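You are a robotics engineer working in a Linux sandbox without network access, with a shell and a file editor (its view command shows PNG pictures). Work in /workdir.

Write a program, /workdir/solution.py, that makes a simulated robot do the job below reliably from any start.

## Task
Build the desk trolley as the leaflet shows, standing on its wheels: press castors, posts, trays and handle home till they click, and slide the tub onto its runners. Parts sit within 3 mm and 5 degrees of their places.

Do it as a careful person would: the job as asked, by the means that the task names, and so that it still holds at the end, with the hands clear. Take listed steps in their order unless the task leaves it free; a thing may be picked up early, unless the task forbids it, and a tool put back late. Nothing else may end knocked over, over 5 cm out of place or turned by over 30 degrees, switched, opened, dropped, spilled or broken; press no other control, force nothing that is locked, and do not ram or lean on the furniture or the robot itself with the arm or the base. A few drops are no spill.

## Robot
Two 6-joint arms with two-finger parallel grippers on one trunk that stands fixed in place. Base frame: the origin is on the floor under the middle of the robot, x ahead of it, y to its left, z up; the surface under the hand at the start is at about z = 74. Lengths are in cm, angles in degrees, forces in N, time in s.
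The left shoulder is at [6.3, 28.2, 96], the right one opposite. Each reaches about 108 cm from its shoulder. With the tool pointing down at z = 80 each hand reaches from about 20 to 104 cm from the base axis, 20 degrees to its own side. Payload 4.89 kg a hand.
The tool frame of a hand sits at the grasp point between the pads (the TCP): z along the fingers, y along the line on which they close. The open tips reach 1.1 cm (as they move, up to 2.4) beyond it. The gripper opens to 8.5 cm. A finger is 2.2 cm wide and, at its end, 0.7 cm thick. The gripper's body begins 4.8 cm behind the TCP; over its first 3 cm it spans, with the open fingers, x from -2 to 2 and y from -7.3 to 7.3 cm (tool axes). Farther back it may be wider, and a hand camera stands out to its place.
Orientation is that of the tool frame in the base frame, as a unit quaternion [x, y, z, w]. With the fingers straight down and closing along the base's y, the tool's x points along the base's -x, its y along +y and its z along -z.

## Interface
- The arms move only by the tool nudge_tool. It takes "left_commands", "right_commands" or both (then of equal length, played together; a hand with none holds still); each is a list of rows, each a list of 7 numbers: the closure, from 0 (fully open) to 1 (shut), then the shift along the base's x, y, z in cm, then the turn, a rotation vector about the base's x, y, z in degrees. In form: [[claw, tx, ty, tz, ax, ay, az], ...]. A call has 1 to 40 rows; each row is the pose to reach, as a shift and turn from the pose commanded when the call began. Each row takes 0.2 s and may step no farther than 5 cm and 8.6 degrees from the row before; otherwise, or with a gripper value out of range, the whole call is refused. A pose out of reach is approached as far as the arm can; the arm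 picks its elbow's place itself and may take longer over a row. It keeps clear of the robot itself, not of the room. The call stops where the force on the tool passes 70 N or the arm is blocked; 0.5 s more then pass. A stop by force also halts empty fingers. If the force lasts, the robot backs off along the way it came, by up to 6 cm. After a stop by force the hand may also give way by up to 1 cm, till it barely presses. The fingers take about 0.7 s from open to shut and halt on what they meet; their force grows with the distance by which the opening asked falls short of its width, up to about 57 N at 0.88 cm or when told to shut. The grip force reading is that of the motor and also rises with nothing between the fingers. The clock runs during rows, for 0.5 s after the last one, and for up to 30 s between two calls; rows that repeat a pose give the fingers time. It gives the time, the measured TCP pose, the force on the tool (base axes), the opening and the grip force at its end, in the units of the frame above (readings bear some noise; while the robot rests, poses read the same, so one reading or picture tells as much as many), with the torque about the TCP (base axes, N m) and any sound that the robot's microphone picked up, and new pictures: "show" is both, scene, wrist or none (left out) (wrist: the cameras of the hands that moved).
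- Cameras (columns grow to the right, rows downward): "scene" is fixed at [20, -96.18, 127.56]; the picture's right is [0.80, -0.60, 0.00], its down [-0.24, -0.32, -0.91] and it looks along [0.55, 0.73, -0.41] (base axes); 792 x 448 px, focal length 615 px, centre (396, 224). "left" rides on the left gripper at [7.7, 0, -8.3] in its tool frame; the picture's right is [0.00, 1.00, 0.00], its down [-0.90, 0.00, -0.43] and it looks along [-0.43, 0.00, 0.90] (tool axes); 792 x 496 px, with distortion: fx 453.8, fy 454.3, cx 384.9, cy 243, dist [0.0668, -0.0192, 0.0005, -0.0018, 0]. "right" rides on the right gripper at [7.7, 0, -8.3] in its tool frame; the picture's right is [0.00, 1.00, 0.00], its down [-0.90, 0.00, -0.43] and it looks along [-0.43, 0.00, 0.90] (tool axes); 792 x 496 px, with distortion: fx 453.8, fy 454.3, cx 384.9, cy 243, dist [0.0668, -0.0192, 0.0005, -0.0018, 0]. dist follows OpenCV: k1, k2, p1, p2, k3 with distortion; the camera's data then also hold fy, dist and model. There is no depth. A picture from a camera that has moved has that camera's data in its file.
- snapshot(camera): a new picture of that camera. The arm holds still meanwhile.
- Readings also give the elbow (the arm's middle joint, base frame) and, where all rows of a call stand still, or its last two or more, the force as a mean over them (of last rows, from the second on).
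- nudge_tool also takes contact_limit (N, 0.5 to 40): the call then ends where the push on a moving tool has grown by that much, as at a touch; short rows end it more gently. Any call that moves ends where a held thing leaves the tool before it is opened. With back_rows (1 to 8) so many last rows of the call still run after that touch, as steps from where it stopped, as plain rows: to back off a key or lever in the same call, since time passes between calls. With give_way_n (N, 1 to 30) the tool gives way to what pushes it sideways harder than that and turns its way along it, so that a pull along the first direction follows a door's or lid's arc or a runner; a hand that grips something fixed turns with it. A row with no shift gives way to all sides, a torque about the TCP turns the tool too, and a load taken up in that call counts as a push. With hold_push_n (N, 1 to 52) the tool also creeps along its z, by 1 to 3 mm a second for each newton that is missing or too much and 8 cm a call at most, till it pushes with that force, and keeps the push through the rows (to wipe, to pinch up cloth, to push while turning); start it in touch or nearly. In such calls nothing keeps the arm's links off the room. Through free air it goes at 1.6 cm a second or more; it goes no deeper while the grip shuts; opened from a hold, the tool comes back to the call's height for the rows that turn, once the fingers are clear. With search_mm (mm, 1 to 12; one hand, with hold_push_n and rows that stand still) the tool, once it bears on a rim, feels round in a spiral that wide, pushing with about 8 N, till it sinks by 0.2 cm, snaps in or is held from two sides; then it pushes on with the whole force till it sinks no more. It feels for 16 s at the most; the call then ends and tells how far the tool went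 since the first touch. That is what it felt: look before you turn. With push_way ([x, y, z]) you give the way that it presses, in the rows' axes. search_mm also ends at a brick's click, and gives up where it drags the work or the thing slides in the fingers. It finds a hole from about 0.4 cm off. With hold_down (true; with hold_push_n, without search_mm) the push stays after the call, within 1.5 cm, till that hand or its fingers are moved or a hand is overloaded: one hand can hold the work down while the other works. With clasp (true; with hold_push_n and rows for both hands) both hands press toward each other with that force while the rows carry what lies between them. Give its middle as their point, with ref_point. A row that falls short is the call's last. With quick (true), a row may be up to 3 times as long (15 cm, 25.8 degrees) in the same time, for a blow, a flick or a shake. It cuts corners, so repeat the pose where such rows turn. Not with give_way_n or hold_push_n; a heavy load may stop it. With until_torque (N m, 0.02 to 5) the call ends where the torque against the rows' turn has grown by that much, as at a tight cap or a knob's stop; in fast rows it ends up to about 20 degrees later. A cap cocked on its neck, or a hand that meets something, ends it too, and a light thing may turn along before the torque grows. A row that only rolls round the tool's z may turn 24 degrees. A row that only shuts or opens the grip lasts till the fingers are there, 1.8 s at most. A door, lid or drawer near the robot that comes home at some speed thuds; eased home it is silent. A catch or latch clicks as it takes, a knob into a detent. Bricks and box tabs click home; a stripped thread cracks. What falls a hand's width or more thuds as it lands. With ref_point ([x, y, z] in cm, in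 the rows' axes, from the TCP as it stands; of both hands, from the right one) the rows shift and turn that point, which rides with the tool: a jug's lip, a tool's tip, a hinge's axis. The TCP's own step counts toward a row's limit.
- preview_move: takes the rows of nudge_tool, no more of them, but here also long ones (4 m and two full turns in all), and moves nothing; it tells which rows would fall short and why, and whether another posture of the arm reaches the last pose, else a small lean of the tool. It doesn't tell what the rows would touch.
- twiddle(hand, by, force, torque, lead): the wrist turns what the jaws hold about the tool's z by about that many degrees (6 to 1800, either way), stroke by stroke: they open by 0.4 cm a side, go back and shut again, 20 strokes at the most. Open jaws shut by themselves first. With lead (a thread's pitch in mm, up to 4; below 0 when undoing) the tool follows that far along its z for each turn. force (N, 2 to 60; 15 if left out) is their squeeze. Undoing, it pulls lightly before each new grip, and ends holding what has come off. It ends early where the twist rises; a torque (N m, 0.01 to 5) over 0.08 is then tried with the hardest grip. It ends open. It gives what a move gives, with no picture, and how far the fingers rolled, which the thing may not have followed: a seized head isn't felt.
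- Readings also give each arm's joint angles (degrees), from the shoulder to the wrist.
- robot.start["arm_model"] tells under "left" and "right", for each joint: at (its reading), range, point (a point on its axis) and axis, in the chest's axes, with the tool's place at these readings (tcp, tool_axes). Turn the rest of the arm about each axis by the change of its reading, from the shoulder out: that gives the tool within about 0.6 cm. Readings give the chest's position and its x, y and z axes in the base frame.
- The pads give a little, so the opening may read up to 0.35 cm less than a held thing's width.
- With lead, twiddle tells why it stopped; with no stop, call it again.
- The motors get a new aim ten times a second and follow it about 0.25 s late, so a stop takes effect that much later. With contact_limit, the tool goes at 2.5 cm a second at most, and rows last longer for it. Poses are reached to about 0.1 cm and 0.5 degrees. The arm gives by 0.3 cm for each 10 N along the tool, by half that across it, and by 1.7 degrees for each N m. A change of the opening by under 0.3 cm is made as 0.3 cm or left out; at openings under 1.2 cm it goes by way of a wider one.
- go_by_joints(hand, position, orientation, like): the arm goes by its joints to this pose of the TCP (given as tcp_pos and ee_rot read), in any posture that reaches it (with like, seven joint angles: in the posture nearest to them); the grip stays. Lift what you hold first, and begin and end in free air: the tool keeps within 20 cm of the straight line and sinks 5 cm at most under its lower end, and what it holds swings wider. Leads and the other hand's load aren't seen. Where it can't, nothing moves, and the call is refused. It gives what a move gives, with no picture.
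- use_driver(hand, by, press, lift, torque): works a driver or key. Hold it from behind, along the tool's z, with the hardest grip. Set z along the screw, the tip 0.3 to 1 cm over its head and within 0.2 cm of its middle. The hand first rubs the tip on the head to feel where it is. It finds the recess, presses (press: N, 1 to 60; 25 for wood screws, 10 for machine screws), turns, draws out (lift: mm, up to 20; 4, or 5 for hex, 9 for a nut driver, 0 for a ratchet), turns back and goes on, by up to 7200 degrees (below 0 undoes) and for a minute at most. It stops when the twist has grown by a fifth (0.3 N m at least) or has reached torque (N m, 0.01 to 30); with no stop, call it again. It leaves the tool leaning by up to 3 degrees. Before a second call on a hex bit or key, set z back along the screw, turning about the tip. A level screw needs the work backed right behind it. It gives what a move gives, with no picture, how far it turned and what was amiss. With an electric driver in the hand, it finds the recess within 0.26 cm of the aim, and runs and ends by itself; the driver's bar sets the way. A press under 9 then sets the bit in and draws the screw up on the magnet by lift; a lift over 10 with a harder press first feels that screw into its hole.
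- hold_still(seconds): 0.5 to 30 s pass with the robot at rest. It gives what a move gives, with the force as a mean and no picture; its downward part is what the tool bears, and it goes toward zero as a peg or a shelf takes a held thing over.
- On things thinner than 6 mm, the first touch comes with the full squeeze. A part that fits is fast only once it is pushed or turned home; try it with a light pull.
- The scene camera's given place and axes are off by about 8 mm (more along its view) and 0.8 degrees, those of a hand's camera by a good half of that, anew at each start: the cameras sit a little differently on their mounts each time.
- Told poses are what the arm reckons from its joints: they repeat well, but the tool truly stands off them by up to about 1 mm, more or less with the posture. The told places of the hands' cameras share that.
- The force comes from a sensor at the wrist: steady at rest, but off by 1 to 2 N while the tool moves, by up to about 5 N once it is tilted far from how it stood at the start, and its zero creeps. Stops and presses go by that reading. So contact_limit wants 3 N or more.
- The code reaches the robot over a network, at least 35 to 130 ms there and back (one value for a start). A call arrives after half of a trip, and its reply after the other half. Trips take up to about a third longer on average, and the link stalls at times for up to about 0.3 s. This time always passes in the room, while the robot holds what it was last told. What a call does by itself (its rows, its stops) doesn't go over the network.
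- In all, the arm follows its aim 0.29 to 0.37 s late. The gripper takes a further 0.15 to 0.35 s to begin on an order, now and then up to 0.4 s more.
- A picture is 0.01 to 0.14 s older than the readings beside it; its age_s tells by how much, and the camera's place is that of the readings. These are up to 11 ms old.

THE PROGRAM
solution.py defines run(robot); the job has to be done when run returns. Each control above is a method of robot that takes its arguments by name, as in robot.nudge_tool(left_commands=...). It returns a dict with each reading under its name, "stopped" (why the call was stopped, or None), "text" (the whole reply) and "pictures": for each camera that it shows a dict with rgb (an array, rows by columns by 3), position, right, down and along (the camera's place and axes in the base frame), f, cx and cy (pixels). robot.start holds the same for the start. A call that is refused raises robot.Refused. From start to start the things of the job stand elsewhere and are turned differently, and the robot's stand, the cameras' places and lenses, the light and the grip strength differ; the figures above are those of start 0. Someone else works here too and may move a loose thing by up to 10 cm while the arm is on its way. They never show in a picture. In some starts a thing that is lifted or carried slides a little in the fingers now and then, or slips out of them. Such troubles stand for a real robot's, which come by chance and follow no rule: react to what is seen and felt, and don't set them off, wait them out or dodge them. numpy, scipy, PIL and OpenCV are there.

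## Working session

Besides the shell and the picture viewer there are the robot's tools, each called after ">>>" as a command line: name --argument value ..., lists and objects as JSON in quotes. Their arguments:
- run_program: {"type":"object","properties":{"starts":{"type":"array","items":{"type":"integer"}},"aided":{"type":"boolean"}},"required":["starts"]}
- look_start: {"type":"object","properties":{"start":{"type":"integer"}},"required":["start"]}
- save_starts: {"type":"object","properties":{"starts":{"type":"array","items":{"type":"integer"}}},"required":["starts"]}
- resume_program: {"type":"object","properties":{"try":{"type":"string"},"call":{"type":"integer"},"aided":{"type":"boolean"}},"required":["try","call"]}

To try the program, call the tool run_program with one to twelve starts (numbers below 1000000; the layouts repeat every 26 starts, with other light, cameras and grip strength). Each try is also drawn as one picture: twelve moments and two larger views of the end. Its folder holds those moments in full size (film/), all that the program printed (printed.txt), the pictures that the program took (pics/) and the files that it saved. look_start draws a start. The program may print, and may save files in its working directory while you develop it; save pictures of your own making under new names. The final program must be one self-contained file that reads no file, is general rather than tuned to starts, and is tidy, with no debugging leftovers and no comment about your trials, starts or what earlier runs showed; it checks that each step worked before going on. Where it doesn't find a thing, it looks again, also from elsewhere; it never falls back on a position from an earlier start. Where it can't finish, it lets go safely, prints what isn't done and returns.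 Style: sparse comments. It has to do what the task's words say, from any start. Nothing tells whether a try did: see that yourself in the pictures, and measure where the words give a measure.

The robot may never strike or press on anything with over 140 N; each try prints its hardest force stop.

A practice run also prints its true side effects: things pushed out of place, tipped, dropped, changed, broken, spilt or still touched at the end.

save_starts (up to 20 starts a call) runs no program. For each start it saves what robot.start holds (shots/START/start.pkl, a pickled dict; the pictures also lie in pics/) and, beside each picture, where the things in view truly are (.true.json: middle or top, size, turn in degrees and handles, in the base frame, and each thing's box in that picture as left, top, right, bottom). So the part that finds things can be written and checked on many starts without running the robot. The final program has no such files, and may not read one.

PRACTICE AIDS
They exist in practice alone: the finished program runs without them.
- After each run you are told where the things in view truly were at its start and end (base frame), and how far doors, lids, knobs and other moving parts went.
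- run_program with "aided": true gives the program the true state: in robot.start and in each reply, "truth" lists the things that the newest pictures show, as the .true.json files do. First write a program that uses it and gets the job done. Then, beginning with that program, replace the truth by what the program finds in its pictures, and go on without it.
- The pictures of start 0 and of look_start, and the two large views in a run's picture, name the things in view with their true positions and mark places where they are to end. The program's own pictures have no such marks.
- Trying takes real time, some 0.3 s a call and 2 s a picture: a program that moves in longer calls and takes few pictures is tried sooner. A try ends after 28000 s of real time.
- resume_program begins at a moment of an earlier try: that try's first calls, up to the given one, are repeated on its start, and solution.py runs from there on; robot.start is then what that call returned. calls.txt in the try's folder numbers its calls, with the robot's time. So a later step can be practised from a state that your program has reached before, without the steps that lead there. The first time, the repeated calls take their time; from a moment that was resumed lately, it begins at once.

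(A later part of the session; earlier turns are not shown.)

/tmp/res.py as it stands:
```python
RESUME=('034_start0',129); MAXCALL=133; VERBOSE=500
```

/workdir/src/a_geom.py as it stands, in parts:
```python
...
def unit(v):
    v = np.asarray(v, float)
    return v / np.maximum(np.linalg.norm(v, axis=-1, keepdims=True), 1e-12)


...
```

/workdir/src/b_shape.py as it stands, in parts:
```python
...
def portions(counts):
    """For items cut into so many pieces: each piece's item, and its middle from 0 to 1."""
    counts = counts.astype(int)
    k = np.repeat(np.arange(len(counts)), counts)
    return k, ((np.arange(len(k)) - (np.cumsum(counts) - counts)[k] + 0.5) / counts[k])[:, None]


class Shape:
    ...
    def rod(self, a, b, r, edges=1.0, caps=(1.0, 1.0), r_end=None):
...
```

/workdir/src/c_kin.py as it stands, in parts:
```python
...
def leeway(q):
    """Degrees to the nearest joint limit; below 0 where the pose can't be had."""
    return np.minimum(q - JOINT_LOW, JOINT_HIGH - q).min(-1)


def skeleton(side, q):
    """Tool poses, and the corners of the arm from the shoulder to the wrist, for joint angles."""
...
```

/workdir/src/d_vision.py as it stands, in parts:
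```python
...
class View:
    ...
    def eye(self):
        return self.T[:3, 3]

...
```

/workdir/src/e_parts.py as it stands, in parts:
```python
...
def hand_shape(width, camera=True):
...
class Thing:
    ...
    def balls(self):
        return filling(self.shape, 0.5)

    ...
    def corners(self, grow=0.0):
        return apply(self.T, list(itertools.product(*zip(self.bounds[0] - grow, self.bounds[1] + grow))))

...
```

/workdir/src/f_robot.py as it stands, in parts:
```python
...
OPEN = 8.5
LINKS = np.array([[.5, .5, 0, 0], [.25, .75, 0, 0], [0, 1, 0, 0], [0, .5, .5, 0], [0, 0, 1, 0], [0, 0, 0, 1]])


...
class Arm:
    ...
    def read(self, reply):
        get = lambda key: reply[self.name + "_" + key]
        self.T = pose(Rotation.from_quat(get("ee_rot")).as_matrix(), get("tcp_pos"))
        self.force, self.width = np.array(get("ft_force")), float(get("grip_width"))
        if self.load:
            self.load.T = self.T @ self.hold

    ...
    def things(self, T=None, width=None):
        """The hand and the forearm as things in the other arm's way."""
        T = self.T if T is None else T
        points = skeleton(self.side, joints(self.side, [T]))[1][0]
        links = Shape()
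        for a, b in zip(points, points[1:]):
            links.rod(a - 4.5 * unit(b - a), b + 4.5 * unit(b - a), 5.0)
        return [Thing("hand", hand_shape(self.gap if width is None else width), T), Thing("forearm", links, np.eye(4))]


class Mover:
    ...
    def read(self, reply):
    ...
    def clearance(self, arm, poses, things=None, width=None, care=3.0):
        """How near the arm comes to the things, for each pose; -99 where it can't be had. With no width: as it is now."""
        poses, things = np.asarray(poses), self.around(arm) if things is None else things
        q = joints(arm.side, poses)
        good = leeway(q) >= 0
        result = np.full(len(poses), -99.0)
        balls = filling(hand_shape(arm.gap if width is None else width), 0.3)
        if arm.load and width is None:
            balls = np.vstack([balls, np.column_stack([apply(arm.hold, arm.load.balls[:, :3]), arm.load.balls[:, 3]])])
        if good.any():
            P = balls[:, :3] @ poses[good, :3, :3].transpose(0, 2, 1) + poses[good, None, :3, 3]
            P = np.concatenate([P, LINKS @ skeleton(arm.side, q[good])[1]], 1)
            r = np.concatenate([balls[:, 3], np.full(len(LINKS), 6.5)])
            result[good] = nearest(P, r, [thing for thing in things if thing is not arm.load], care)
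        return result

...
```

```bash
cd /workdir && cat src/j_job.py; cat dev/rec.py dev/b.sh dev/r.sh
```

```text
# ---------------------------------------------------------------- the job

HARDEST = 52
DEPTH = 1.1
TOP = pose(None, 2 * TIER * Z)
HANDLE_SEAT = shifted(TOP, (CORNERS[0, 0], 0, RIM))
TUB_HOME = shifted(TOP, -(TUB_HANGS + TUB_RIM) * Z)


def both_ways(seat):
    return [(0.0, seat @ flat(0, 0, 0, yaw)) for yaw in (0, 180)]


class Builder(Handler):
    """Puts the trolley together. A seat is a part's pose in the trolley's axes, once it is home."""

    def goals(self, seats):
        return [(cost, self.trolley.T @ seat) for cost, seat in seats]

    def fetch(self, name, seats, grasps=None, arms=None):
        """Takes up a loose part so that it can go into one of the seats; gives the arm and that seat."""
        grasps, goals = grasps or GRASPS[name], self.goals(seats)
        plan_for = lambda thing: self.choose(thing, grasps, goals, arms)
        if not self.parts(name):
            raise Trouble(f"no {name} is in view")
        thing = min(self.parts(name), key=lambda thing: getattr(plan_for(thing), "cost", np.inf))
        if name in SEARCHES and thing.T[2, 2] < 0.99:
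            self.inspect(thing)
        plan = plan_for(thing)
        if plan:
            self.pick(plan.arm, thing, plan.grasp)
            if plan.grasp.swings:
                plan.arm.hold, plan.arm.swing = inv(plan.hold), -19.0
            return plan.arm, seats[plan.goal][1]
        plan = self.choose(thing, GRASPS[name])
        if not plan:
            raise Trouble(f"the {name} can't be gripped where it lies")
        self.pick(plan.arm, thing, plan.grasp)
        if name != "handle":
            raise Trouble(f"the {name} has to be gripped another way")
        plan = self.hand_over(plan.arm, bar_grasps((0, 20, -20, 35, -35), (0, 20, -20), (0, 1.5, -1.5), (1.0,)), goals)
        return plan.arm, seats[plan.goal][1]

    def tool_for(self, arm, seat):
        return self.trolley.T @ seat @ inv(arm.hold)

    def bring(self, arm, seat, offset):
        """Holds the load off its seat by offset, with the load and the trolley measured there."""
        self.travel(arm, shifted(self.tool_for(arm, seat), offset + 1.2 * unit(offset)))
        for _ in range(3):
            before = self.tool_for(arm, seat)
            self.measure(arm, apply(self.trolley.T @ seat, (0, 0, 0)) + 0.3 * unit(offset))
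            if not self.settle(arm, shifted(self.tool_for(arm, seat), offset), 5):
                break
            far, bent = apart(before, self.tool_for(arm, seat))
            if far < 0.5 and bent < 3:
                return
        raise Trouble(f"the {arm.load.name} didn't come to its place")

    def insert(self, arm, seat):
        """Lowers the load into its seat as far as it goes freely."""
        for _ in range(3):
            self.bring(arm, seat, (DEPTH + 1.2) * Z)
            goal, self.unloaded, self.snapped = self.tool_for(arm, seat), arm.force, False
            stops = [shifted(goal, 0.15 * Z)]
            if arm.grasp.swings:
                home = self.trolley.T @ seat
                tip = apply(home @ about_axle(arm.swing), -STEM * Z) - apply(home, -STEM * Z)
                self.settle(arm, shifted(goal, (DEPTH + 0.4) * Z - tip))
                stops[:0] = shifted(goal, (DEPTH - 0.2) * Z - tip), shifted(goal, (DEPTH - 0.4) * Z)
            all(self.slide(arm, T, 0.3, 5) for T in stops)
            if arm.T[2, 3] - goal[2, 3] < 0.5:
                return goal
            self.shift(arm, 2 * Z)
        raise Trouble(f"the {arm.load.name} doesn't go into its place")

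    def press(self, arm, floor, way=-Z):
        """Pushes on step by step till a click is heard, but not below floor; tells whether it was."""
        for _ in range(14):
            if self.snapped or (arm.force - self.unloaded)[2] > HARDEST or arm.T[2, 3] < floor:
                break
            self.shift(arm, 0.35 * way)
        self.relax(arm)
        return self.snapped

    def poke(self, thing, point):
        """Presses a point of a seated part with the shut fingertips."""
        plan = self.choose(thing, touches(point, 0.0))
        if not plan:
            raise Trouble(f"the {thing.name} can't be reached to press it")
        arm = plan.arm
        self.approach(arm, thing, plan.grasp, [0.2, 0.2, 0.05, 0.1, 0.1, 1])
        self.unloaded, self.snapped = arm.force, False
        done = self.press(arm, arm.T[2, 3] - 1.6)
        self.shift(arm, 6 * Z)
        if not done:
            raise Trouble(f"the {thing.name} didn't click home")

    def attach(self, thing, seat):
        shape = Shape().add(self.trolley.shape, np.zeros(3))
        if thing.name == "castor":
            shape.rod(seat[:3, 3], seat[:3, 3] - (WHEELS_HIGH - STUB - 0.1) * Z, 2.4, 0, (0, 0))
        else:
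            shape.add(thing.shape, seat[:3, 3])
        if thing.name == "top":
            self.trolley.T = self.trolley.T @ pose(seat[:3, :3])
        self.trolley.reshape(shape)
        self.things.remove(thing)
        self.wanted[thing.name] -= 1

    def check_seated(self, arm, thing, seat):
        """Looks whether a part that has been let go of lies in its seat."""
        P = apply(thing.T, thing.core[::1 + len(thing.core) // 12])
        views = [self.watch(self.other(arm), P, thing)]
        views.append(self.watch(arm, P, thing, [views[0].eye]))
        self.trolley.T = self.levelled(self.trolley.T)
        fits = [thing.fit([0.3, 0.3, 0.3, 4, 4, 2]), self.trolley.fit(STANDING)]
        adjust(views, fits, COARSE)
        thing.T, self.trolley.T = (fit.T for fit in fits)
        corners = CORNERS[:2] * (0, 1, 0) if thing.name == "handle" else CORNERS
        off = np.linalg.norm(apply(thing.T, corners) - apply(self.trolley.T @ seat, corners), axis=1).max()
        if min(fit.score for fit in fits) < TRUSTED or off > 0.6:
            raise Trouble(f"the {thing.name} doesn't lie in its seat")

    def mount_castor(self, corner):
        outward = heading(np.sign(corner))
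        seats = [(abs(by) / 60, flat(*corner[:2], -STUB, outward + by) @ UPSIDE_DOWN) for by in range(-165, 181, 15)]
        arm, seat = self.fetch("castor", seats)
        for _ in range(3):
            goal = self.insert(arm, seat)
            if self.press(arm, goal[2, 3] - 0.35):
                castor = arm.load
                self.let_go(arm)
                return self.attach(castor, seat)
            self.shift(arm, 3 * Z)
        raise Trouble("the castor didn't click home")

    def mount_post(self, corner, tier):
        arm, seat = self.fetch("post", [(0.0, flat(*corner[:2], tier * TIER + RIM, spin)) for spin in range(0, 360, 15)])
        post = arm.load
        done = self.press(arm, self.insert(arm, seat)[2, 3] - 0.5)
        self.let_go(arm)
        if not done:
            post.T = self.trolley.T @ seat
            self.poke(post, POST * Z)
        self.attach(post, seat)

    def mount_tray(self, name, tier):
        arm, seat = self.fetch(name, both_ways(pose(None, tier * TIER * Z)))
        tray = arm.load
        self.insert(arm, seat)
        self.relax(arm)
        self.let_go(arm)
        self.check_seated(arm, tray, seat)
        self.poke(tray, FLOOR * Z)
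        self.attach(tray, seat)

    def steady(self, arm, avoid):
        """Takes hold of the trolley's top, clear of what the other arm is going to do."""
        grasps = wall_grasps((WALL / 2 - WALL_X, 0, 2 * TIER + 1.4), X)
        if not self.wanted["handle"]:
            grasps += [Grasp(HANDLE_SEAT @ grasp.T, grasp.width, grasp.opening, grasp.cost)
                       for grasp in bar_grasps((0, 20, 35), (0, 20, -20), (0,), (1.0,))]
        plan = self.choose(self.trolley, grasps, arms=[arm], extra=avoid)
        if not plan:
            raise Trouble("the trolley can't be held")
        self.seize(arm, self.trolley, plan.grasp, STANDING)

    def mount_handle(self):
        direct = [grasp for grasp in GRASPS["handle"] if grasp.T[2, 2] < -0.55]
        arm, seat = self.fetch("handle", [(0.0, HANDLE_SEAT)], direct)
        handle = arm.load
        self.insert(arm, seat)
        self.relax(arm)
        self.let_go(arm)
        self.check_seated(arm, handle, seat)
        outward = self.trolley.T[:3, 0]
        arm = self.left if outward[1] > 0 else self.right
        for inward in (0.4, 0.25, 0.55):
            plan = self.choose(handle, bar_grasps((0, 15), (10, 0, -10, 25), (0,), (1.0,)), arms=[arm])
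            if not plan:
                break
            if not self.other(arm).grasp:
                self.steady(self.other(arm), arm.things(handle.T @ plan.grasp.T, 3.4))
            self.seize(arm, handle, plan.grasp, [0.3, 0.3, 0.1, 2, 2, 1])
            self.unloaded, self.snapped = arm.force, False
            start = arm.aim
            done = self.press(arm, arm.T[2, 3] - 1.0, -Z - inward * outward)
            self.slide(arm, start)
            self.let_go(arm)
            if done:
                self.let_go(self.other(arm))
                return self.attach(handle, seat)
        raise Trouble("the handle didn't click home")

    def mount_tub(self):
        out = Y * -np.sign(self.trolley.T[0, 1])
        arm, seat = self.fetch("tub", both_ways(shifted(TUB_HOME, 5.2 * out + 0.25 * Z)))
        tub, holder = arm.load, self.other(arm)
        away = lambda by: by * self.trolley.T[:3, :3] @ out
        self.bring(arm, seat, away(10))
        self.steady(holder, arm.things(self.tool_for(arm, seat), 3.0) + arm.things())
        for _ in range(3):
            self.bring(arm, seat, away(8.3))
            goal = self.tool_for(arm, seat)
            if self.slide(arm, shifted(goal, away(6)), 0.3, 5) and self.slide(arm, goal, 0.8, 8):
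                break
            self.slide(arm, shifted(goal, away(9)), 1.0)
        else:
            raise Trouble("the tub doesn't go onto its runners")
        self.shift(arm, -0.3 * Z)
        arm.grasp = Grasp(arm.grasp.T, WALL, 1.8)
        self.let_go(arm)
        self.pushing = arm, tub, out

    def push_tub(self):
        arm, tub, out = self.pushing
        for _ in range(4):
            short = apply(inv(self.trolley.T), tub.middle) @ out
            if abs(short) < 0.14:
                break
            tips = [TUB_HOME @ jaws((TUB_WALL + short + 1.2) * out + 1.6 * Z, X * side, lean * side * out[1], 0)
                    for lean in (40, 50, 30) for side in (1, -1)]
            break

    def sites(self):
        """Places for the trolley to be built on."""
        y = self.trolley.T[1, 3]
        sites = [(abs(dx - 13) / 10 + abs(dy) / 20 + abs(yaw) / 25, flat(self.table.edge + dx, y + dy, TABLE + WHEELS_HIGH, end + yaw))
                 for dx in (11.5, 13, 15) for dy in (0, -3, 3, -6, 6, -10, 10) for yaw in (0, 10, -10, 20, -20) for end in (90, -90)]
        room = room_for(self.trolley, [T for _, T in sites], self.things[1:])
        return [(cost + (3 - gap) / 3, T) for (cost, T), gap in zip(sites, room) if gap > 0.8]

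    def way_to_edge(self, things):
        """The freest way for the base to where a long side overhangs the table's edge."""
        start, ways = self.trolley.T, []
        square = turn(Z, -wrap(heading(start[:3, 0]) - 90, 180)) @ start[:3, :3]
        for dy, first in itertools.product((0, 1, -1, 2, -2, 4, -4, 6, -6, 9, -9), (0, 0.5, 1)):
            end = pose(square, (self.table.edge + WALL_Y - 3.5, start[1, 3] + dy, start[2, 3]))
            via = pose(square, start[:3, 3] + first * dy * Y)
            path = [T for a, b in ((start, via), (via, end)) for T in straight(a, b, 1.0)]
            ways.append((min(room_for(self.trolley, path[1:], things).min(), 1.5) - abs(dy) / 40, path))
        return max(ways, key=lambda way: way[0])

    def drag_to_edge(self):
        room, path = self.way_to_edge(self.things[1:])
        if room < 0.4:
            for part in self.parts("handle", "post"):
                if room_for(self.trolley, path, [part]).min() < 1:
                    self.clear_away(part)
            path = self.way_to_edge(self.things[1:])[1]
        plan = self.choose(self.trolley, touches(np.zeros(3), 6.0, Z), [(0.0, path[-1])])
        if not plan:
            raise Trouble("the base can't be reached to move it")
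        arm = plan.arm
        self.approach(arm, self.trolley, plan.grasp, STANDING)
        self.unloaded = arm.force
        for _ in range(8):
            if (arm.force - self.unloaded)[2] < 7:
                self.shift(arm, -0.25 * Z if (arm.force - self.unloaded)[2] > 2 else -0.4 * Z)
        hold = inv(self.trolley.T) @ arm.aim
        path = self.way_to_edge(self.things[1:])[1]
        self.follow(arm, [T @ hold for T in path + path[-1:]])
        self.trolley.T = arm.aim @ inv(hold)
        self.shift(arm, 7 * Z)
        self.locate_trolley(arm)

    def clear_away(self, part):
        self.inspect(part)
        plan = self.choose(part, GRASPS[part.name])
        if plan:
            x, y = self.trolley.T[:2, 3]
            lane = Thing("lane", Shape().box((self.table.edge, y - 13, TABLE), (x + 7, y + 13, TABLE + 9)), np.eye(4))
            self.pick(plan.arm, part, plan.grasp)
            self.put_aside(plan.arm, [lane])

    def turn_over(self):
        """Stands the base on its wheels."""
        for _ in range(4):
            if self.upright:
                return
            sites = self.sites()
            plan = sites and self.choose(self.trolley, GRASPS["base"], sites)
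            if not plan:
                self.drag_to_edge()
                continue
            arm = plan.arm
            self.pick(arm, self.trolley, plan.grasp)
            self.set_down(arm, sites[plan.goal][1])
            self.locate_trolley(arm)
        if not self.upright:
            raise Trouble("the base can't be turned over")

    def recover(self):
        """Frees the hands, and looks at everything afresh."""
        for arm in self.arms:
            if arm.grasp and not arm.load:
                self.let_go(arm)
        for arm in self.arms:
            if arm.load:
                self.put_aside(arm)
        self.take_stock(self.sweep(3))

    def persist(self, step, *args):
        for left in range(5, -1, -1):
            try:
                if left < 5:
                    self.recover()
                return step(*args)
            except Trouble as trouble:
                print(f"{trouble}; {'looking again' if left else 'giving up'}")
                if not left:
                    raise

    def far_first(self):
        return sorted(CORNERS, key=lambda corner: -math.dist(apply(self.trolley.T, corner), self.left.shoulder))

    def build(self):
        self.calibrate()
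        for corner in self.far_first():
            self.persist(self.mount_castor, corner)
        self.persist(self.turn_over)
        for tier, tray in enumerate(("shelf", "top")):
            for corner in self.far_first():
                self.persist(self.mount_post, corner, tier)
            self.persist(self.mount_tray, tray, tier + 1)
        self.persist(self.mount_handle)
        self.persist(self.mount_tub)


def run(robot):
    builder = Builder(robot)
    try:
        builder.build()
    except Trouble as trouble:
        print("not finished:", trouble)
import pickle, time, traceback
MAXCALL=1e9; VERBOSE=0; SEEN=set(); PICS=[]; LOG=open('log.txt','w'); CALLS=[0]
def P4(T): return '(%.2f %.2f %.2f y%.1f t%.1f)'%(*T[:3,3],heading(T[:3,0]),angle(T[:3,2],Z))
def log(*a): print(f'[{CALLS[0]} p{len(PICS)} {time.process_time():.0f}s]',*a,file=LOG,flush=True)
class Spy:
    def __init__(s,r): s.r=r; s.start=r.start; s.Refused=r.Refused
    def __getattr__(s,k):
        f=getattr(s.r,k)
        def g(**kw):
            if CALLS[0]>=MAXCALL: raise StopIteration
            CALLS[0]+=1; r=f(**kw); s.last=r
            if VERBOSE and k!='snapshot': log(k,{a:(len(v),np.round(v[-1],1).tolist()) if 'comm' in a else v for a,v in kw.items()},r['text'][:VERBOSE].replace('\n',' | '))
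            if r.get('stopped'): h='left' if 'left_commands' in kw else 'right'; log('   STOP',r['stopped'][:75],r[h+'_tcp_pos'],r[h+'_ft_force'])
            for l in r['text'].split('\n')[:3]:
                if k=='nudge_tool' and not r.get('stopped') and not l.startswith(('t:','left_','right_','heard')) and l not in SEEN: SEEN.add(l); log('   TEXT',l[:200])
            for l in r['text'].split('\n'):
                if l.startswith('heard'): log('  ',l)
            return r
        return g
_look=Mover.look
def look(self,arm):
    v=_look(self,arm); p=dict(self.robot.last['pictures'][arm.name]); p['rgb']=cv2.imencode('.png',p['rgb'],[cv2.IMWRITE_PNG_COMPRESSION,1])[1]
    v.n=len(PICS)
    PICS.append(dict(pic=p,cam=arm.name,T={a.name:a.T for a in self.arms},w={a.name:a.width for a in self.arms},err=arm.camera.error,cast=arm.camera.cast,things=[(t.name,t.T) for t in self.things],wanted=dict(self.wanted),call=CALLS[0],fits=[])); return v
Mover.look=look
_adjust=adjust
def adjust(views,fits,*a,**k):
    r=_adjust(views,fits,*a,**k); LAST[:]=[views,fits]; return r
LAST=[]
def keep():
    for v in LAST[0]: PICS[v.n]['fits']+=[(f.shape.__dict__,f.T,f.score) for f in LAST[1]]
    return 'pics',[v.n for v in LAST[0]],'scores',[round(float(f.score),2) for f in LAST[1]]
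def show(x):
    if isinstance(x,Arm): return x.name
    if isinstance(x,Thing): return x.name+(P4(x.T) if x.T is not None else '')
    if isinstance(x,np.ndarray): return P4(x) if x.shape==(4,4) else str(x.round(2)) if x.size<5 else ''
    if isinstance(x,Grasp): return f'G(w{x.width:.1f} o{x.opening} c{x.cost:.2f})'
    if isinstance(x,Plan): return f'Plan({x.cost:.2f} {x.arm.name} {show(x.grasp)})'
    if isinstance(x,(str,int,bool,float,type(None),np.bool_)): return str(x)
    return ''
def traced(name,after=None,before=True):
    f=getattr(Builder,name)
    def g(self,*a,**k):
        if before: log(name,*map(show,a))
        try: r=f(self,*a,**k)
        except Trouble as t:
            if not getattr(t,'told',0): t.told=1; log('!!',name,t,*(keep() if LAST else ()))
            raise
        if after: log('  ',name,'->',*after(self,r,*a))
        return r
    setattr(Builder,name,g)
for n in 'mount_castor mount_post mount_tray mount_handle mount_tub turn_over drag_to_edge clear_away recover put_aside hand_over steady poke set_down fetch persist'.split(): traced(n,before=n not in('fetch','persist'))
traced('take_stock',lambda s,r,*a:[show(t) for t in s.things[2:] if t.name!='holder' and not (t.name=='post' and t.T[2,2]>0.99)]+[len(s.holders),len(s.parts('post'))],False)
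traced('inspect',lambda s,r,t:[show(t),*keep()],False)
traced('approach',lambda s,r,arm,t,g,sp:[arm.name,show(t),show(g),'tool',P4(arm.T),*keep()],False)
traced('seize',lambda s,r,arm,*a:[arm.width],False)
traced('measure',lambda s,r,arm,*a:[show(arm.load),show(s.trolley),'hold',np.round(arm.hold[:3,3],2),'swing %.1f'%arm.swing if arm.grasp.swings else '',*keep()],False)
traced('check_seated',lambda s,r,arm,t,seat:[P4(inv(s.trolley.T@seat)@t.T),*keep()],False)
traced('locate_trolley',lambda s,r,*a:[show(s.trolley),*keep()],False)
traced('insert',lambda s,r,arm,*a:[(arm.T[:3,3]-r[:3,3]).round(2),(arm.force-s.unloaded).round(1),'tool',P4(arm.T)],False)
_relax=Builder.relax
def relax(self,arm):
    log('   relax',P4(arm.T),(arm.force-getattr(self,'unloaded',0)).round(1),self.snapped); _relax(self,arm)
Builder.relax=relax
_travel=Builder.travel
def travel(self,arm,goal,*a):
    A=arm.aim
    try: _travel(self,arm,goal,*a)
    except Trouble: log('   travel',arm.name,P4(A),'->',P4(goal),self.clearance(arm,[A,goal]).round(2),'other',P4(self.other(arm).T)); STATES['t%d'%CALLS[0]]=dump(self),goal; raise
    if apart(arm.T,goal)[0]>0.3 or apart(arm.T,goal)[1]>1.5: log('   SHORT',arm.name,P4(A),'->',P4(goal),'at',P4(arm.T),'other',P4(self.other(arm).T))
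Builder.travel=travel
STATES={}; STEP=[0]; RESUME=None
def dump(s):
    return dict(step=STEP[0],wanted=dict(s.wanted),things=[{k:(dict(v.__dict__) if k=='shape' else v) for k,v in t.__dict__.items() if k!='crate'} for t in s.things],
                arms=[(a.camera.error,a.camera.cast,a.claw,a.T,a.width) for a in s.arms])
def restore(s,d):
    s.wanted=dict(d['wanted']); s.things=[]
    for t in d['things']:
        sh=Shape(); sh.__dict__.update(t['shape']); th=Thing(t['name'],sh); th.__dict__.update({k:v for k,v in t.items() if k!='shape'}); s.things.append(th)
    s.table,s.leaflet,s.trolley=s.things[:3]; s.holders=s.parts('holder')
    for a,(e,c,claw,T,w) in zip(s.arms,d['arms']): a.camera.error,a.camera.cast,a.claw,a.T,a.aim,a.width=e,c,claw,T,T,w
_persist=Builder.persist; _calibrate=Builder.calibrate; SKIP=[0]
def persist(self,step,*a):
    STEP[0]+=1
    if STEP[0]<SKIP[0]: return
    STATES[CALLS[0]]=dump(self); log('== step',STEP[0]); return _persist(self,step,*a)
def calibrate(self):
    if not RESUME: return _calibrate(self)
    d=pickle.load(open(f'/workdir/runs/{RESUME[0]}/states.pkl','rb'))[RESUME[1]]; restore(self,d); SKIP[0]=d['step']; CALLS[0]=RESUME[1]
Builder.persist=persist; Builder.calibrate=calibrate
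_run=run
def run(robot):
    if 'left_tcp_pos' not in robot.start: robot.start=robot.hold_still(seconds=0.5)
    try: _run(Spy(robot))
    except StopIteration: pass
    except Exception: log(traceback.format_exc()); print(traceback.format_exc()[-600:])
    finally: log('end'); pickle.dump(PICS,open('pics.pkl','wb')); pickle.dump(STATES,open('states.pkl','wb'))
#!/bin/bash
# dev build: all of src plus the given extra files
cd /workdir; python3 - "$@" <<'PY'
import sys,glob
parts=[open(f).read().strip('\n') for f in sorted(glob.glob('src/[a-z]_*.py'))+sys.argv[1:]]
open('solution.py','w').write('\n\n\n'.join(parts)+'\n')
PY
python3 -m py_compile solution.py && rm -rf __pycache__
#!/bin/bash
# build for resume: r.sh RUN CALL ['python statements']
cd /workdir; echo "RESUME=('$(basename runs/$1*)',$2); $3" > /tmp/res.py; dev/b.sh dev/rec.py /tmp/res.py
```

```bash
cd /workdir && python3 - <<'EOF'
import re
p='src/f_robot.py'; s=open(p).read()
s=s.replace('''LINKS = np.array([[.5, .5, 0, 0], [.25, .75, 0, 0], [0, 1, 0, 0], [0, .5, .5, 0], [0, 0, 1, 0], [0, 0, 0, 1]])
''','''LINK_RADII = np.array([8.9, 5.7, 6.7, 5.7, 5.4])
LINK, ALONG = portions(np.array([5, 1, 7, 3, 3]))
ALONG = ALONG + 0.5 / np.bincount(LINK)[LINK, None]
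LINK_BALLS = np.eye(6)[LINK] * (1 - ALONG) + np.eye(6)[LINK + 1] * ALONG
''')
s=s.replace('''        """The hand and the forearm as things in the other arm's way."""''','''        """The hand and the links as things in the other arm's way."""''')
s=s.replace('''        for a, b in zip(points, points[1:]):
            links.rod(a - 4.5 * unit(b - a), b + 4.5 * unit(b - a), 5.0)
        return [Thing("hand", hand_shape(self.gap if width is None else width), T), Thing("forearm", links, np.eye(4))]''','''        for a, b, r in zip(points, points[1:], LINK_RADII):
            links.rod(a - 0.85 * r * unit(b - a), b + 0.85 * r * unit(b - a), r)
        return [Thing("hand", hand_shape(self.gap if width is None else width), T), Thing("links", links, np.eye(4))]''')
s=s.replace('''        good = leeway(q) >= 0
        result''','''        corners = skeleton(arm.side, q)[1]
        good = (leeway(q) >= 0) & (np.hypot(corners[:, -1, 0], corners[:, -1, 1]) > 28)
        result''')
s=s.replace('''            P = np.concatenate([P, LINKS @ skeleton(arm.side, q[good])[1]], 1)
            r = np.concatenate([balls[:, 3], np.full(len(LINKS), 6.5)])''','''            P = np.concatenate([P, LINK_BALLS @ corners[good]], 1)
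            r = np.concatenate([balls[:, 3], LINK_RADII[LINK]])''')
open(p,'w').write(s)
EOF
cat tmp/dry.py; cat tmp/pv.py; cat dev/e19.py; ls runs; cat runs/034*/log.txt | tail -60 | cut -c1-220
```

```text
"""Planning-only robot: moves as told, sees everything as believed."""
from pv import *
import pv, time
G=pv.__dict__
class Fake:
    Refused=KeyError
    def __init__(s,b): s.b=b; s.calls=0; s.rows=0; s.st={a.name:[a.T.copy(),a.width] for a in b.arms}
    def reply(s):
        r=dict(text='heard: snap',stopped=None); s.calls+=1
        for h,(T,w) in s.st.items():
            r[h+'_ee_rot']=Rotation.from_matrix(T[:3,:3]).as_quat(); r[h+'_tcp_pos']=T[:3,3]; r[h+'_ft_force']=[0,0,0]; r[h+'_grip_width']=w
        return r
    def hold_still(s,**k): return s.reply()
    def nudge_tool(s,**k):
        for a in s.b.arms:
            if a.name+'_commands' in k:
                rows=np.array(k[a.name+'_commands']); row=rows[-1]; T=s.st[a.name][0]; s.rows+=len(rows)
                assert np.linalg.norm(np.diff(np.vstack([np.zeros(7),rows]),axis=0)[:,1:4],axis=1).max()<5
                s.st[a.name]=[pose(Rotation.from_rotvec(np.radians(row[4:])).as_matrix()@T[:3,:3],T[:3,3]+row[1:4]),a.grasp.width if a.grasp and row[0]==1 else 8.5*(1-row[0])]
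        return s.reply()
class V:
    def __init__(s,arm): s.eye=(arm.T@LENS)[:3,3]; s.camera=arm.camera
def fake_adjust(views,fits,*a,**k):
    for f in fits: f.score=1
    return fits[0]
G['confirm']=lambda *a,**k: True
G['adjust']=fake_adjust
G['fit_loose']=lambda views,thing,*a: fake_adjust(views,[thing.fit(LOOSE)])
Mover.look=lambda s,arm: V(arm)
def dry(b): b.robot=Fake(b); return b
#!/usr/bin/env python3
"""pv.py RUN n n n [-k zoom] [-c cols] [-raw] [-z size]: logged pictures with their fits -> tmp/a.png"""
import sys; sys.path.insert(0,'/workdir/tmp')
from dv import *
load_src('abcdefghij',globals())
def P4(T): return '(%.2f %.2f %.2f y%.1f t%.1f)'%(*T[:3,3],heading(T[:3,0]),angle(T[:3,2],Z))
def mkshape(d):
    s=Shape(); s.__dict__.update(d); return s
_c={}
def pics(run):
    if run not in _c: _c[run]=pickle.load(open(glob.glob(f'/workdir/runs/{run}*/pics.pkl')[0],'rb'))
    return _c[run]
def view(run,n,cam=None):
    d=pics(run)[n]; p=dict(d['pic']); p['rgb']=cv2.imdecode(p['rgb'],1); h=d['cam']; o='left' if h=='right' else 'right'
    if cam is None: cam=Camera(); cam.error=d['err']; cam.cast=d.get('cast')
    v=View(p,cam,[(hand_shape(round(max(d['w'][h],0),1),False),d['T'][h]),(hand_shape(round(max(d['w'][o],0),1)),d['T'][o])]); v.d=d; v.n=n
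    return v
def builder(run,call):
    class R: pass
    d=pickle.load(open(glob.glob(f'/workdir/runs/{run}*/states.pkl')[0],'rb'))[call]
    s=Builder.__new__(Builder); s.left,s.right=s.arms=[Arm(h) for h in HANDS]; s.random=np.random.default_rng(1); s.snapped=False
    s.wanted=dict(d['wanted']); s.things=[]
    for t in d['things']:
        th=Thing(t['name'],mkshape(t['shape'])); th.__dict__.update({k:v for k,v in t.items() if k!='shape'}); s.things.append(th)
    s.table,s.leaflet,s.trolley=s.things[:3]; s.holders=s.parts('holder')
    for a,(e,c,claw,T,w) in zip(s.arms,d['arms']): a.camera.error,a.camera.cast,a.claw,a.T,a.aim,a.width=e,c,claw,T,T,w
    return s
if __name__=='__main__':
    a=sys.argv[1:]; opt=lambda k,d: float(a.pop(a.index(k)+1)) if k in a else d
    k,c,z,sc=opt('-k',1),opt('-c',2),opt('-z',0),opt('-s',1); ims=[]; ns=[int(x) for x in a[1:] if x.isdigit()]
    for n in ns:
        v=view(a[0],n); fits=[] if '-raw' in a else [(mkshape(s),T) for s,T,_ in v.d['fits'][-2:]]
        mid=lambda f: apply(f[1],np.mean(f[0].bounds(),0))
        if '-lab' in a: v.image=PAL[v.label][...,::-1].astype(np.float32)/1.15
        ims.append(overlay(v,fits,k,0.15,mid((mkshape(v.d['fits'][-2:][0][0]),v.d['fits'][-2:][0][1])) if z else None,z,flip=True))
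    mont(ims,int(c),'/workdir/tmp/a.png',sc,labels=ns)
def run(robot):
    x=boot(robot); h='right'; o='left'
    S=flat(71.5,-11.8,99.33,-89)
    x.move(h,[60,-35,112],DOWN)
    U=flat(68.12,-46.72,74,-90.6)
    G=pose(U[:3,:3]@rz(180)@DOWN,apply(U,(0,-5.87,3.6+0.5)))
    go(x,h,shifted(G,[0,0,10]),g=claw(3)); go(x,h,G,step=2,hold=1,contact_limit=6); f0=F(x,h); x.move(h,g=1,hold=5); print('tub',x.last[h+'_grip_width'],F(x,h)-f0)
    held=inv(tool(x,h))@U
    go(x,h,shifted(G,[0,0,10])); go(x,h,shifted(G,[-14,0,22]))
    def at(y,dz=0): return S@pose(None,(0,y,-0.375-3.6+dz))
    go(x,h,at(-16)@inv(held),hold=1)
    x.aim(o,apply(S,(0,-9,-1)),28,-65,65); v=look(x,o,'u_side'); v.screens=hand_screen(x,h)+hand_screen(x,o)
    f=Fit(m_tub(),tool(x,h)@held,[.2,.2,.2,3,3,2],pivot=(0,-6,3.6)); g=Fit(m_shelf(),S,[.3,.3,.001,.01,.01,2]); adjust([v],[f,g],NEAR)
    print('other',turn_vector((inv(held)@inv(tool(x,h))@f.T)[:3,:3]),f.score,P4(g.T),g.score)
    held=inv(tool(x,h))@f.T; S=g.T
    R=S[:3,:3]@rz(90)@ry(-10)@DOWN; K=pose(R,apply(S,(-10.02,0,1.4))-R[:,2]*1.7)
    x.move(o,x.p[o]+[-3,3,6]); go(x,o,shifted(K,[0,0,6]),g=claw(3)); go(x,o,K,step=2,hold=1,contact_limit=5); x.move(o,g=1,hold=5); print(x.last[o+'_grip_width'],F(x,o))
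    go(x,h,at(-13.5)@inv(held),hold=1); f0=F(x,h); g0=F(x,o)
    vs=[look(x,k,'u_mouth_'+k) for k in HANDS]
    for v in vs: v.screens=hand_screen(x,h)+hand_screen(x,o)
    f=Fit(m_tub(),tool(x,h)@held,[.1,.1,.05,.3,.3,1],pivot=(0,-6,3.6)); g=Fit(m_shelf(),S,[.3,.3,.001,.01,.01,2]); adjust(vs,[f,g],NEAR)
    print(P4(f.T),f.score,P4(g.T),g.score); r=robot.snapshot(camera='scene'); print(tr(r,'tub'),tr(r,'top'))
    held=inv(tool(x,h))@f.T; S=g.T
    for y in (-13.2,-12.5,-12,-11.5,-9,-7,-5.3):
        go(x,h,at(y)@inv(held),hold=1,step=1,contact_limit=5); print(y,F(x,h)-f0,F(x,o)-g0)
    go(x,h,at(-5.3,-0.35)@inv(held),hold=1); print(F(x,h)-f0); look(x,o,'u_half'); r=robot.snapshot(camera='scene'); print(tr(r,'tub'),tr(r,'top'))
    x.move(h,g=claw(1.8),hold=4); x.move(h,x.p[h]+[0,0,5]); r=robot.snapshot(camera='scene'); print(tr(r,'tub'),tr(r,'top'))
    R=S[:3,:3]@rz(90)@ry(-40)@DOWN
    def tip(y): return pose(R,apply(S,(0,y-5.7,-0.75-1.8))+R[:,0]*1.1-R[:,2]*2.1)
    go(x,h,shifted(tip(-9),[0,0,8]),g=claw(4.5)); go(x,h,tip(-7),hold=1); f0=F(x,h); look(x,h,'u_push0')
    for y in (-5,-3,-1,0):
        go(x,h,tip(y),step=0.5,hold=1,contact_limit=6); r=robot.snapshot(camera='scene'); print(y,F(x,h)-f0,tr(r,'tub'),tr(r,'top'))
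    go(x,h,tip(-4)); look(x,h,'u_end'); go(x,h,shifted(tip(-8),[0,0,8]))
    x.move(o,g=claw(3),hold=4); go(x,o,shifted(K,[0,0,6]))
    x.move(o,[55,15,112]); x.aim(o,apply(S,(0,0,-2)),28,-50,75); look(x,o,'u_end2'); r=robot.snapshot(camera='scene'); print(tr(r,'tub'),tr(r,'top'))
003_start10
004_start0
005_start0
006_start0
007_start0
008_start0
009_start0
010_start0
011_start0
012_start0
013_start0
014_start0
015_start0
016_start0
017_start0
018_start0
019_start0
020_start0
021_start0
022_start0
023_start0
024_start0
025_start0
026_start0
027_start0
028_start0
029_start0
030_start0
031_start1
031_start2
032_start0
032_start2
032_start3
033_start0
034_start0
035_start0
036_start0
[273 p65 34s]    seize -> 2.52
[274 p65 34s] set_down left (70.90 -11.37 79.08 y-90.0 t0.0)
[280 p65 34s]    relax (64.44 -11.35 80.37 y90.1 t90.7) [-0.3  2.5  4.1] True
[285 p66 34s]    locate_trolley -> base(70.88 -11.50 79.05 y-89.8 t0.1) pics [65] scores [0.85]
[285 p66 34s] == step 6
[285 p66 34s] mount_post [9.2 5.7 0. ] 0
[292 p67 35s]    approach -> left post(69.36 23.31 75.83 y-0.1 t0.7) G(w2.0 o3.6 c0.17) tool (69.30 23.27 83.17 y75.0 t160.6) pics [66] scores [0.79]
[294 p67 35s]    seize -> 1.97
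[302 p69 35s]    measure -> post(76.63 -20.88 85.13 y60.6 t1.0) base(70.87 -11.45 79.08 y-89.8 t0.1) hold [ 2.33 -0.05  6.95]  pics [67, 68] scores [0.61, 0.85]
[306 p69 35s]    STOP stopped in row 9 (left hand): the force on the tool changed by as much as was asked; the commanded pose now lies on the row's line, as far along as the tool got
[312 p71 36s] !! measure the post or the trolley is not where it was pics [69, 70] scores [0.65, 0.29]
[312 p71 36s] recover
[312 p71 36s] put_aside left
[312 p71 36s] set_down left (83.37 -14.96 75.16 y44.9 t0.7)
[314 p71 36s]    heard: snap
[316 p71 36s]    STOP stopped in row 3 (left hand): the force on the tool changed by as much as was asked; the commanded pose now lies on the row's line, as far along as the tool got
[316 p71 36s]    relax (83.68 -15.09 89.01 y119.6 t160.3) [-0.4  1.   2.5] True
[348 p83 44s]    take_stock -> base(92.50 26.99 76.61 y154.0 t180.0) top(93.79 -50.79 75.13 y162.0 t0.1) tub(68.14 -46.76 74.10 y89.5 t0.2) handle(74.73 8.26 75.69 y-100.3 t7.1) shelf(92.50 27.00 76.62 y154.0 t180.0) 3 8
[348 p83 44s] mount_post [9.2 5.7 0. ] 0
[355 p84 47s]    approach -> left post(68.85 18.09 75.82 y1.2 t0.2) G(w2.0 o3.6 c0.00) tool (68.89 18.00 83.13 y151.2 t150.6) pics [83] scores [0.73]
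[357 p84 47s]    seize -> 1.99
[358 p84 47s] !! fetch the post has to be gripped another way pics [83] scores [0.73]
[358 p84 47s] recover
[358 p84 47s] put_aside left
[358 p84 47s] set_down left (77.39 18.01 75.16 y1.2 t0.2)
[360 p84 47s]    relax (77.42 17.95 82.53 y151.1 t150.5) [0.1 0.4 2.4] True
[390 p96 52s]    take_stock -> base(92.48 27.02 76.63 y154.1 t180.0) top(93.80 -50.79 75.12 y162.1 t0.2) tub(68.12 -46.78 74.10 y89.5 t0.3) handle(74.75 8.25 75.61 y-99.9 t9.2) 3 8
[390 p96 52s] mount_post [9.2 5.7 0. ] 0
[397 p97 54s]    approach -> left post(77.63 18.10 75.24 y3.2 t0.3) G(w2.0 o3.6 c0.00) tool (77.62 17.98 82.59 y78.4 t150.3) pics [96] scores [0.76]
[399 p97 54s]    seize -> 1.97
[400 p97 54s] !! fetch the post has to be gripped another way pics [96] scores [0.76]
[400 p97 54s] recover
[400 p97 54s] put_aside left
[400 p97 55s] set_down left (77.41 18.02 75.16 y3.2 t0.3)
[402 p97 55s]    relax (77.40 17.90 82.60 y78.4 t150.4) [ 0.3 -0.7  2.5] True
[432 p109 64s]    take_stock -> base(92.56 26.98 76.53 y154.1 t180.0) top(93.79 -50.79 75.10 y162.0 t0.2) tub(68.11 -46.79 73.93 y89.5 t0.5) shelf(92.48 27.00 74.02 y154.1 t0.0) 3 8
[432 p109 64s] mount_post [9.2 5.7 0. ] 0
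[439 p110 66s]    approach -> left post(77.32 18.08 75.37 y-0.7 t0.6) G(w2.0 o3.6 c0.00) tool (77.31 18.04 82.76 y74.3 t150.9) pics [109] scores [0.65]
[441 p110 66s]    seize -> 1.97
[442 p110 66s] !! fetch the post has to be gripped another way pics [109] scores [0.65]
[442 p110 66s] recover
[442 p110 66s] put_aside left
[442 p110 66s] set_down left (77.41 18.04 75.16 y-0.7 t0.6)
[444 p110 66s]    STOP stopped in row 10 (left hand): the force on the tool changed by as much as was asked; the commanded pose now lies on the row's line, as far along as the tool got
[444 p110 66s]    relax (77.41 18.05 82.76 y74.3 t150.9) [-0.3 -0.4  0.7] True
[474 p122 77s]    take_stock -> base(92.53 26.98 76.57 y154.1 t180.0) top(93.82 -50.80 75.09 y162.1 t0.1) tub(68.14 -46.75 74.06 y89.4 t0.1) shelf(92.48 27.05 74.01 y154.0 t0.0) 3 8
[474 p122 77s] mount_post [9.2 5.7 0. ] 0
[481 p123 79s]    approach -> left post(77.29 18.10 75.34 y-0.8 t0.2) G(w2.0 o3.6 c0.00) tool (77.24 18.12 82.67 y104.4 t150.1) pics [122] scores [0.65]
[483 p123 79s]    seize -> 1.97
[484 p123 79s] !! fetch the post has to be gripped another way pics [122] scores [0.65]
[484 p123 79s] recover
[484 p123 79s] put_aside left
[484 p123 79s] set_down left (77.40 18.01 75.16 y-0.8 t0.2)
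[486 p123 79s]    relax (77.37 17.98 82.65 y104.3 t150.1) [-0.4 -0.1  2.9] True
[516 p135 90s]    take_stock -> base(92.53 27.00 76.57 y154.1 t180.0) top(93.79 -50.82 75.06 y162.0 t0.1) tub(68.10 -46.77 74.09 y89.5 t0.4) shelf(92.45 27.04 74.02 y154.1 t0.0) 3 8
[516 p135 90s] mount_post [9.2 5.7 0. ] 0
[523 p136 92s]    approach -> left post(77.34 18.06 75.45 y-2.8 t0.2) G(w2.0 o3.6 c0.00) tool (77.29 18.00 82.81 y102.3 t150.2) pics [135] scores [0.64]
[525 p136 92s]    seize -> 1.97
[526 p136 92s] !! fetch the post has to be gripped another way pics [135] scores [0.64]
[526 p136 92s] end
```

```bash
cd /workdir && grep -h "TEXT" runs/03[3-6]*/log.txt | cut -c1-330 | head -8; head -60 runs/034*/log.txt | cut -c1-200; head -5 runs/034*/calls.txt; tail -2 runs/034*/calls.txt
```

```text
[55 p26 19s]    take_stock -> base(81.41 -11.50 76.55 y90.0 t180.0) shelf(92.49 26.98 74.00 y154.1 t0.3) top(93.79 -50.80 75.14 y162.0 t0.1) tub(68.09 -46.76 74.01 y89.4 t0.0) handle(74.57 8.33 76.06 
[55 p26 19s] == step 1
[55 p26 19s] mount_castor [-9.2  5.7  0. ]
[62 p29 21s]    inspect -> castor(84.06 -33.12 74.90 y144.1 t49.7) pics [27, 28, 26] scores [0.73]
[69 p30 21s]    approach -> right castor(84.01 -33.06 74.87 y143.7 t49.9) G(w2.7 o4.2 c-0.00) tool (82.05 -31.56 77.03 y-36.7 t177.9) pics [29] scores [0.79]
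[71 p30 21s]    seize -> 2.69
[78 p32 22s]    measure -> castor(86.99 -20.61 81.30 y-44.6 t0.9) base(81.40 -11.44 76.57 y90.1 t180.0) hold [ 1.96 -0.02  3.09] swing -24.5 pics [30, 31] scores [0.66, 0.8]
[87 p32 22s]    insert -> [-0.01  0.    0.2 ] [ 0.4 -1.1  0.2] tool (87.42 -20.99 81.73 y134.0 t155.4)
[90 p32 22s]    heard: snap
[90 p32 22s]    relax (87.53 -21.03 81.58 y134.2 t154.8) [-0.9 -1.3 16.6] True
[93 p32 22s] == step 2
[93 p32 22s] mount_castor [-9.2 -5.7  0. ]
[99 p35 23s]    inspect -> castor(69.11 -17.85 75.01 y-3.3 t51.9) pics [33, 32, 34] scores [0.76]
[105 p36 23s]    approach -> right castor(69.23 -17.85 74.96 y-3.5 t52.0) G(w2.7 o4.2 c-0.00) tool (71.72 -17.96 77.01 y176.5 t175.9) pics [35] scores [0.64]
[107 p36 23s]    seize -> 2.69
[114 p38 24s]    measure -> castor(75.60 -20.69 81.39 y-134.9 t0.5) base(81.57 -11.37 76.62 y89.5 t179.9) hold [ 1.72 -0.07  3.14] swing -21.3 pics [36, 37] scores [0.59, 0.57]
[123 p38 24s]    insert -> [0.07 0.02 0.21] [0.6 1.2 0.2] tool (75.74 -20.70 81.74 y44.9 t154.5)
[126 p38 24s]    heard: snap
[126 p38 24s]    relax (75.77 -20.68 81.51 y44.8 t154.5) [-2.1  0.9 17.9] True
[129 p38 24s] == step 3
[129 p38 24s] mount_castor [9.2 5.7 0. ]
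[131 p38 24s] !! inspect there is no free way for the arm pics [36, 37] scores [0.59, 0.57]
[131 p38 24s] recover
[160 p50 28s]    take_stock -> base(81.68 -11.25 76.54 y90.2 t179.9) shelf(92.43 27.03 74.09 y154.1 t0.6) top(93.79 -50.79 75.12 y162.1 t0.1) tub(68.14 -46.79 74.08 y89.5 t0.4) handle(74.56 8.34 75.89
[160 p50 28s] mount_castor [9.2 5.7 0. ]
[168 p53 30s]    inspect -> castor(63.74 -16.49 75.01 y-46.3 t52.2) pics [52, 50, 51] scores [0.76]
[176 p54 30s]    approach -> right castor(63.73 -16.52 74.93 y-46.4 t52.3) G(w2.7 o4.2 c-0.00) tool (65.44 -18.36 76.94 y133.6 t175.6) pics [53] scores [0.73]
[178 p54 30s]    seize -> 2.71
[184 p56 30s]    measure -> castor(87.41 -1.97 81.35 y44.4 t1.4) base(81.69 -11.28 76.62 y90.2 t179.8) hold [1.68 0.07 3.06] swing -23.8 pics [54, 55] scores [0.58, 0.67]
[193 p56 30s]    insert -> [-0.01  0.04  0.22] [-0.2  0.   0. ] tool (87.53 -1.87 81.66 y-133.6 t154.8)
[202 p56 30s]    heard: snap
[202 p56 30s]    relax (87.58 -1.90 81.37 y-133.6 t153.0) [-7.6 -2.1 45.6] True
[205 p56 30s] == step 4
[205 p56 30s] mount_castor [ 9.2 -5.7  0. ]
[213 p59 32s]    inspect -> castor(65.79 -22.82 74.98 y-5.6 t51.8) pics [58, 57, 56] scores [0.76]
[222 p60 32s]    approach -> left castor(65.80 -22.84 74.97 y-5.9 t52.1) G(w2.7 o4.2 c0.60) tool (67.92 -23.07 78.00 y-4.9 t172.3) pics [59] scores [0.79]
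[224 p60 32s]    seize -> 2.71
[230 p62 33s]    measure -> castor(75.92 -2.24 81.53 y135.4 t0.4) base(81.67 -11.41 76.62 y90.8 t179.9) hold [ 0.15 -0.08  4.81] swing -10.9 pics [60, 61] scores [0.68, 0.63]
[239 p62 33s]    insert -> [0.02 0.1  0.23] [0.2 0.  0.6] tool (74.56 -0.83 82.60 y135.4 t154.7)
[244 p62 33s]    heard: snap
[244 p62 33s]    relax (74.61 -0.85 82.34 y135.2 t153.7) [-4.5  2.8 26.5] True
[247 p62 33s] == step 5
[247 p62 33s] turn_over
[247 p62 33s] drag_to_edge
[255 p63 33s]    approach -> right base(81.75 -11.39 76.54 y90.3 t179.9) G(w6.0 o6.0 c0.00) tool (81.81 -11.35 79.09 y90.3 t179.6) pics [62] scores [0.9]
[264 p64 34s]    locate_trolley -> base(63.14 -11.37 76.58 y89.9 t180.0) pics [63] scores [0.95]
[271 p65 34s]    approach -> left base(63.22 -11.45 76.48 y90.2 t179.9) G(w2.5 o4.6 c0.00) tool (56.69 -11.53 75.13 y-90.0 t89.5) pics [64] scores [0.78]
[273 p65 34s]    seize -> 2.52
[274 p65 34s] set_down left (70.90 -11.37 79.08 y-90.0 t0.0)
[280 p65 34s]    relax (64.44 -11.35 80.37 y90.1 t90.7) [-0.3  2.5  4.1] True
[285 p66 34s]    locate_trolley -> base(70.88 -11.50 79.05 y-89.8 t0.1) pics [65] scores [0.85]
[285 p66 34s] == step 6
[285 p66 34s] mount_post [9.2 5.7 0. ] 0
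[292 p67 35s]    approach -> left post(69.36 23.31 75.83 y-0.1 t0.7) G(w2.0 o3.6 c0.17) tool (69.30 23.27 83.17 y75.0 t160.6) pics [66] scores [0.79]
[294 p67 35s]    seize -> 1.97
[302 p69 35s]    measure -> post(76.63 -20.88 85.13 y60.6 t1.0) base(70.87 -11.45 79.08 y-89.8 t0.1) hold [ 2.33 -0.05  6.95]  pics [67, 68] scores [0.61, 0.85]
[306 p69 35s]    STOP stopped in row 9 (left hand): the force on the tool changed by as much as was asked; the commanded pose now lies on the row's line, as far along as the tool got
[312 p71 36s] !! measure the post or the trolley is not where it was pics [69, 70] scores [0.65, 0.29]
[312 p71 36s] recover
[312 p71 36s] put_aside left
1 1.8 s nudge_tool
2 3.6 s nudge_tool
3 3.7 s snapshot
4 5.9 s nudge_tool
5 6.0 s snapshot
525 902.4 s nudge_tool
526 903.9 s nudge_tool
```

```bash
cd /workdir && grep -ho "out of reach.\{0,260\}" runs/03[3-6]*/*.txt | sort | uniq -c | sort -rn | head -5; grep -n "no free way" -B2 runs/034*/log.txt | cut -c1-200; cat dev/s3.py
```

```text
      1 out of reach, approached as far as the arm can: row 3 (row 3: the arm would meet the other arm; short by 3.4 cm and 4.0 degrees) | right_tcp_pos: [77.64, -18.84, 86.95] | right_ee_rot: [0.9, 0.372, 
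      1 out of reach, approached as far as the arm can: row 1 (row 1: the arm would meet the other arm; short by 4.3 cm and 5.0 degrees) | right_tcp_pos: [77.64, -18.9, 86.96] | right_ee_rot: [0.901, 0.372,
20-[129 p38 24s] == step 3
21-[129 p38 24s] mount_castor [9.2 5.7 0. ]
22:[131 p38 24s] !! inspect there is no free way for the arm pics [36, 37] scores [0.59, 0.57]
import pickle,re
def run(robot):
    m=Mover(robot); m.things=[]; rng=np.random.default_rng(0); data=[]; n=0
    def rnd(arm,c,s):
        while 1:
            p=np.array(c)+rng.uniform(-1,1,3)*s; T=pose(leaning(arm.bearing(p)+rng.uniform(-100,100),rng.uniform(-20,75)),p)
            if arm.strain([T])[0]<0.5: return T
    for k in range(14):
        a=m.arms[k%2]; b=m.other(a)
        m.park(a); m.park(b); m.travel(a,rnd(a,(68,-8,112),(12,18,4)))
        for j in range(30):
            B=rnd(b,a.T[:3,3] if j%5 else (35,0,90),(22,22,14))
            path=course(b.side,b.aim,B,2.6)[:40]
            rows=[[0,*(T[:3,3]-b.aim[:3,3]),*turn_vector(T[:3,:3]@b.aim[:3,:3].T)] for T in path]
            if np.abs(np.diff(np.array(rows)[:,4:],axis=0)).max()>20: continue
            try: r=robot.preview_move(**{b.name+'_commands':np.array(rows).tolist()})
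            except robot.Refused as e: continue
            data.append((b.side,path,a.T,r['text']))
            if n<2 and 'meet' in r['text']: print(r['text'][:500],list(r)); n+=1
    pickle.dump(data,open('guard.pkl','wb'))
```

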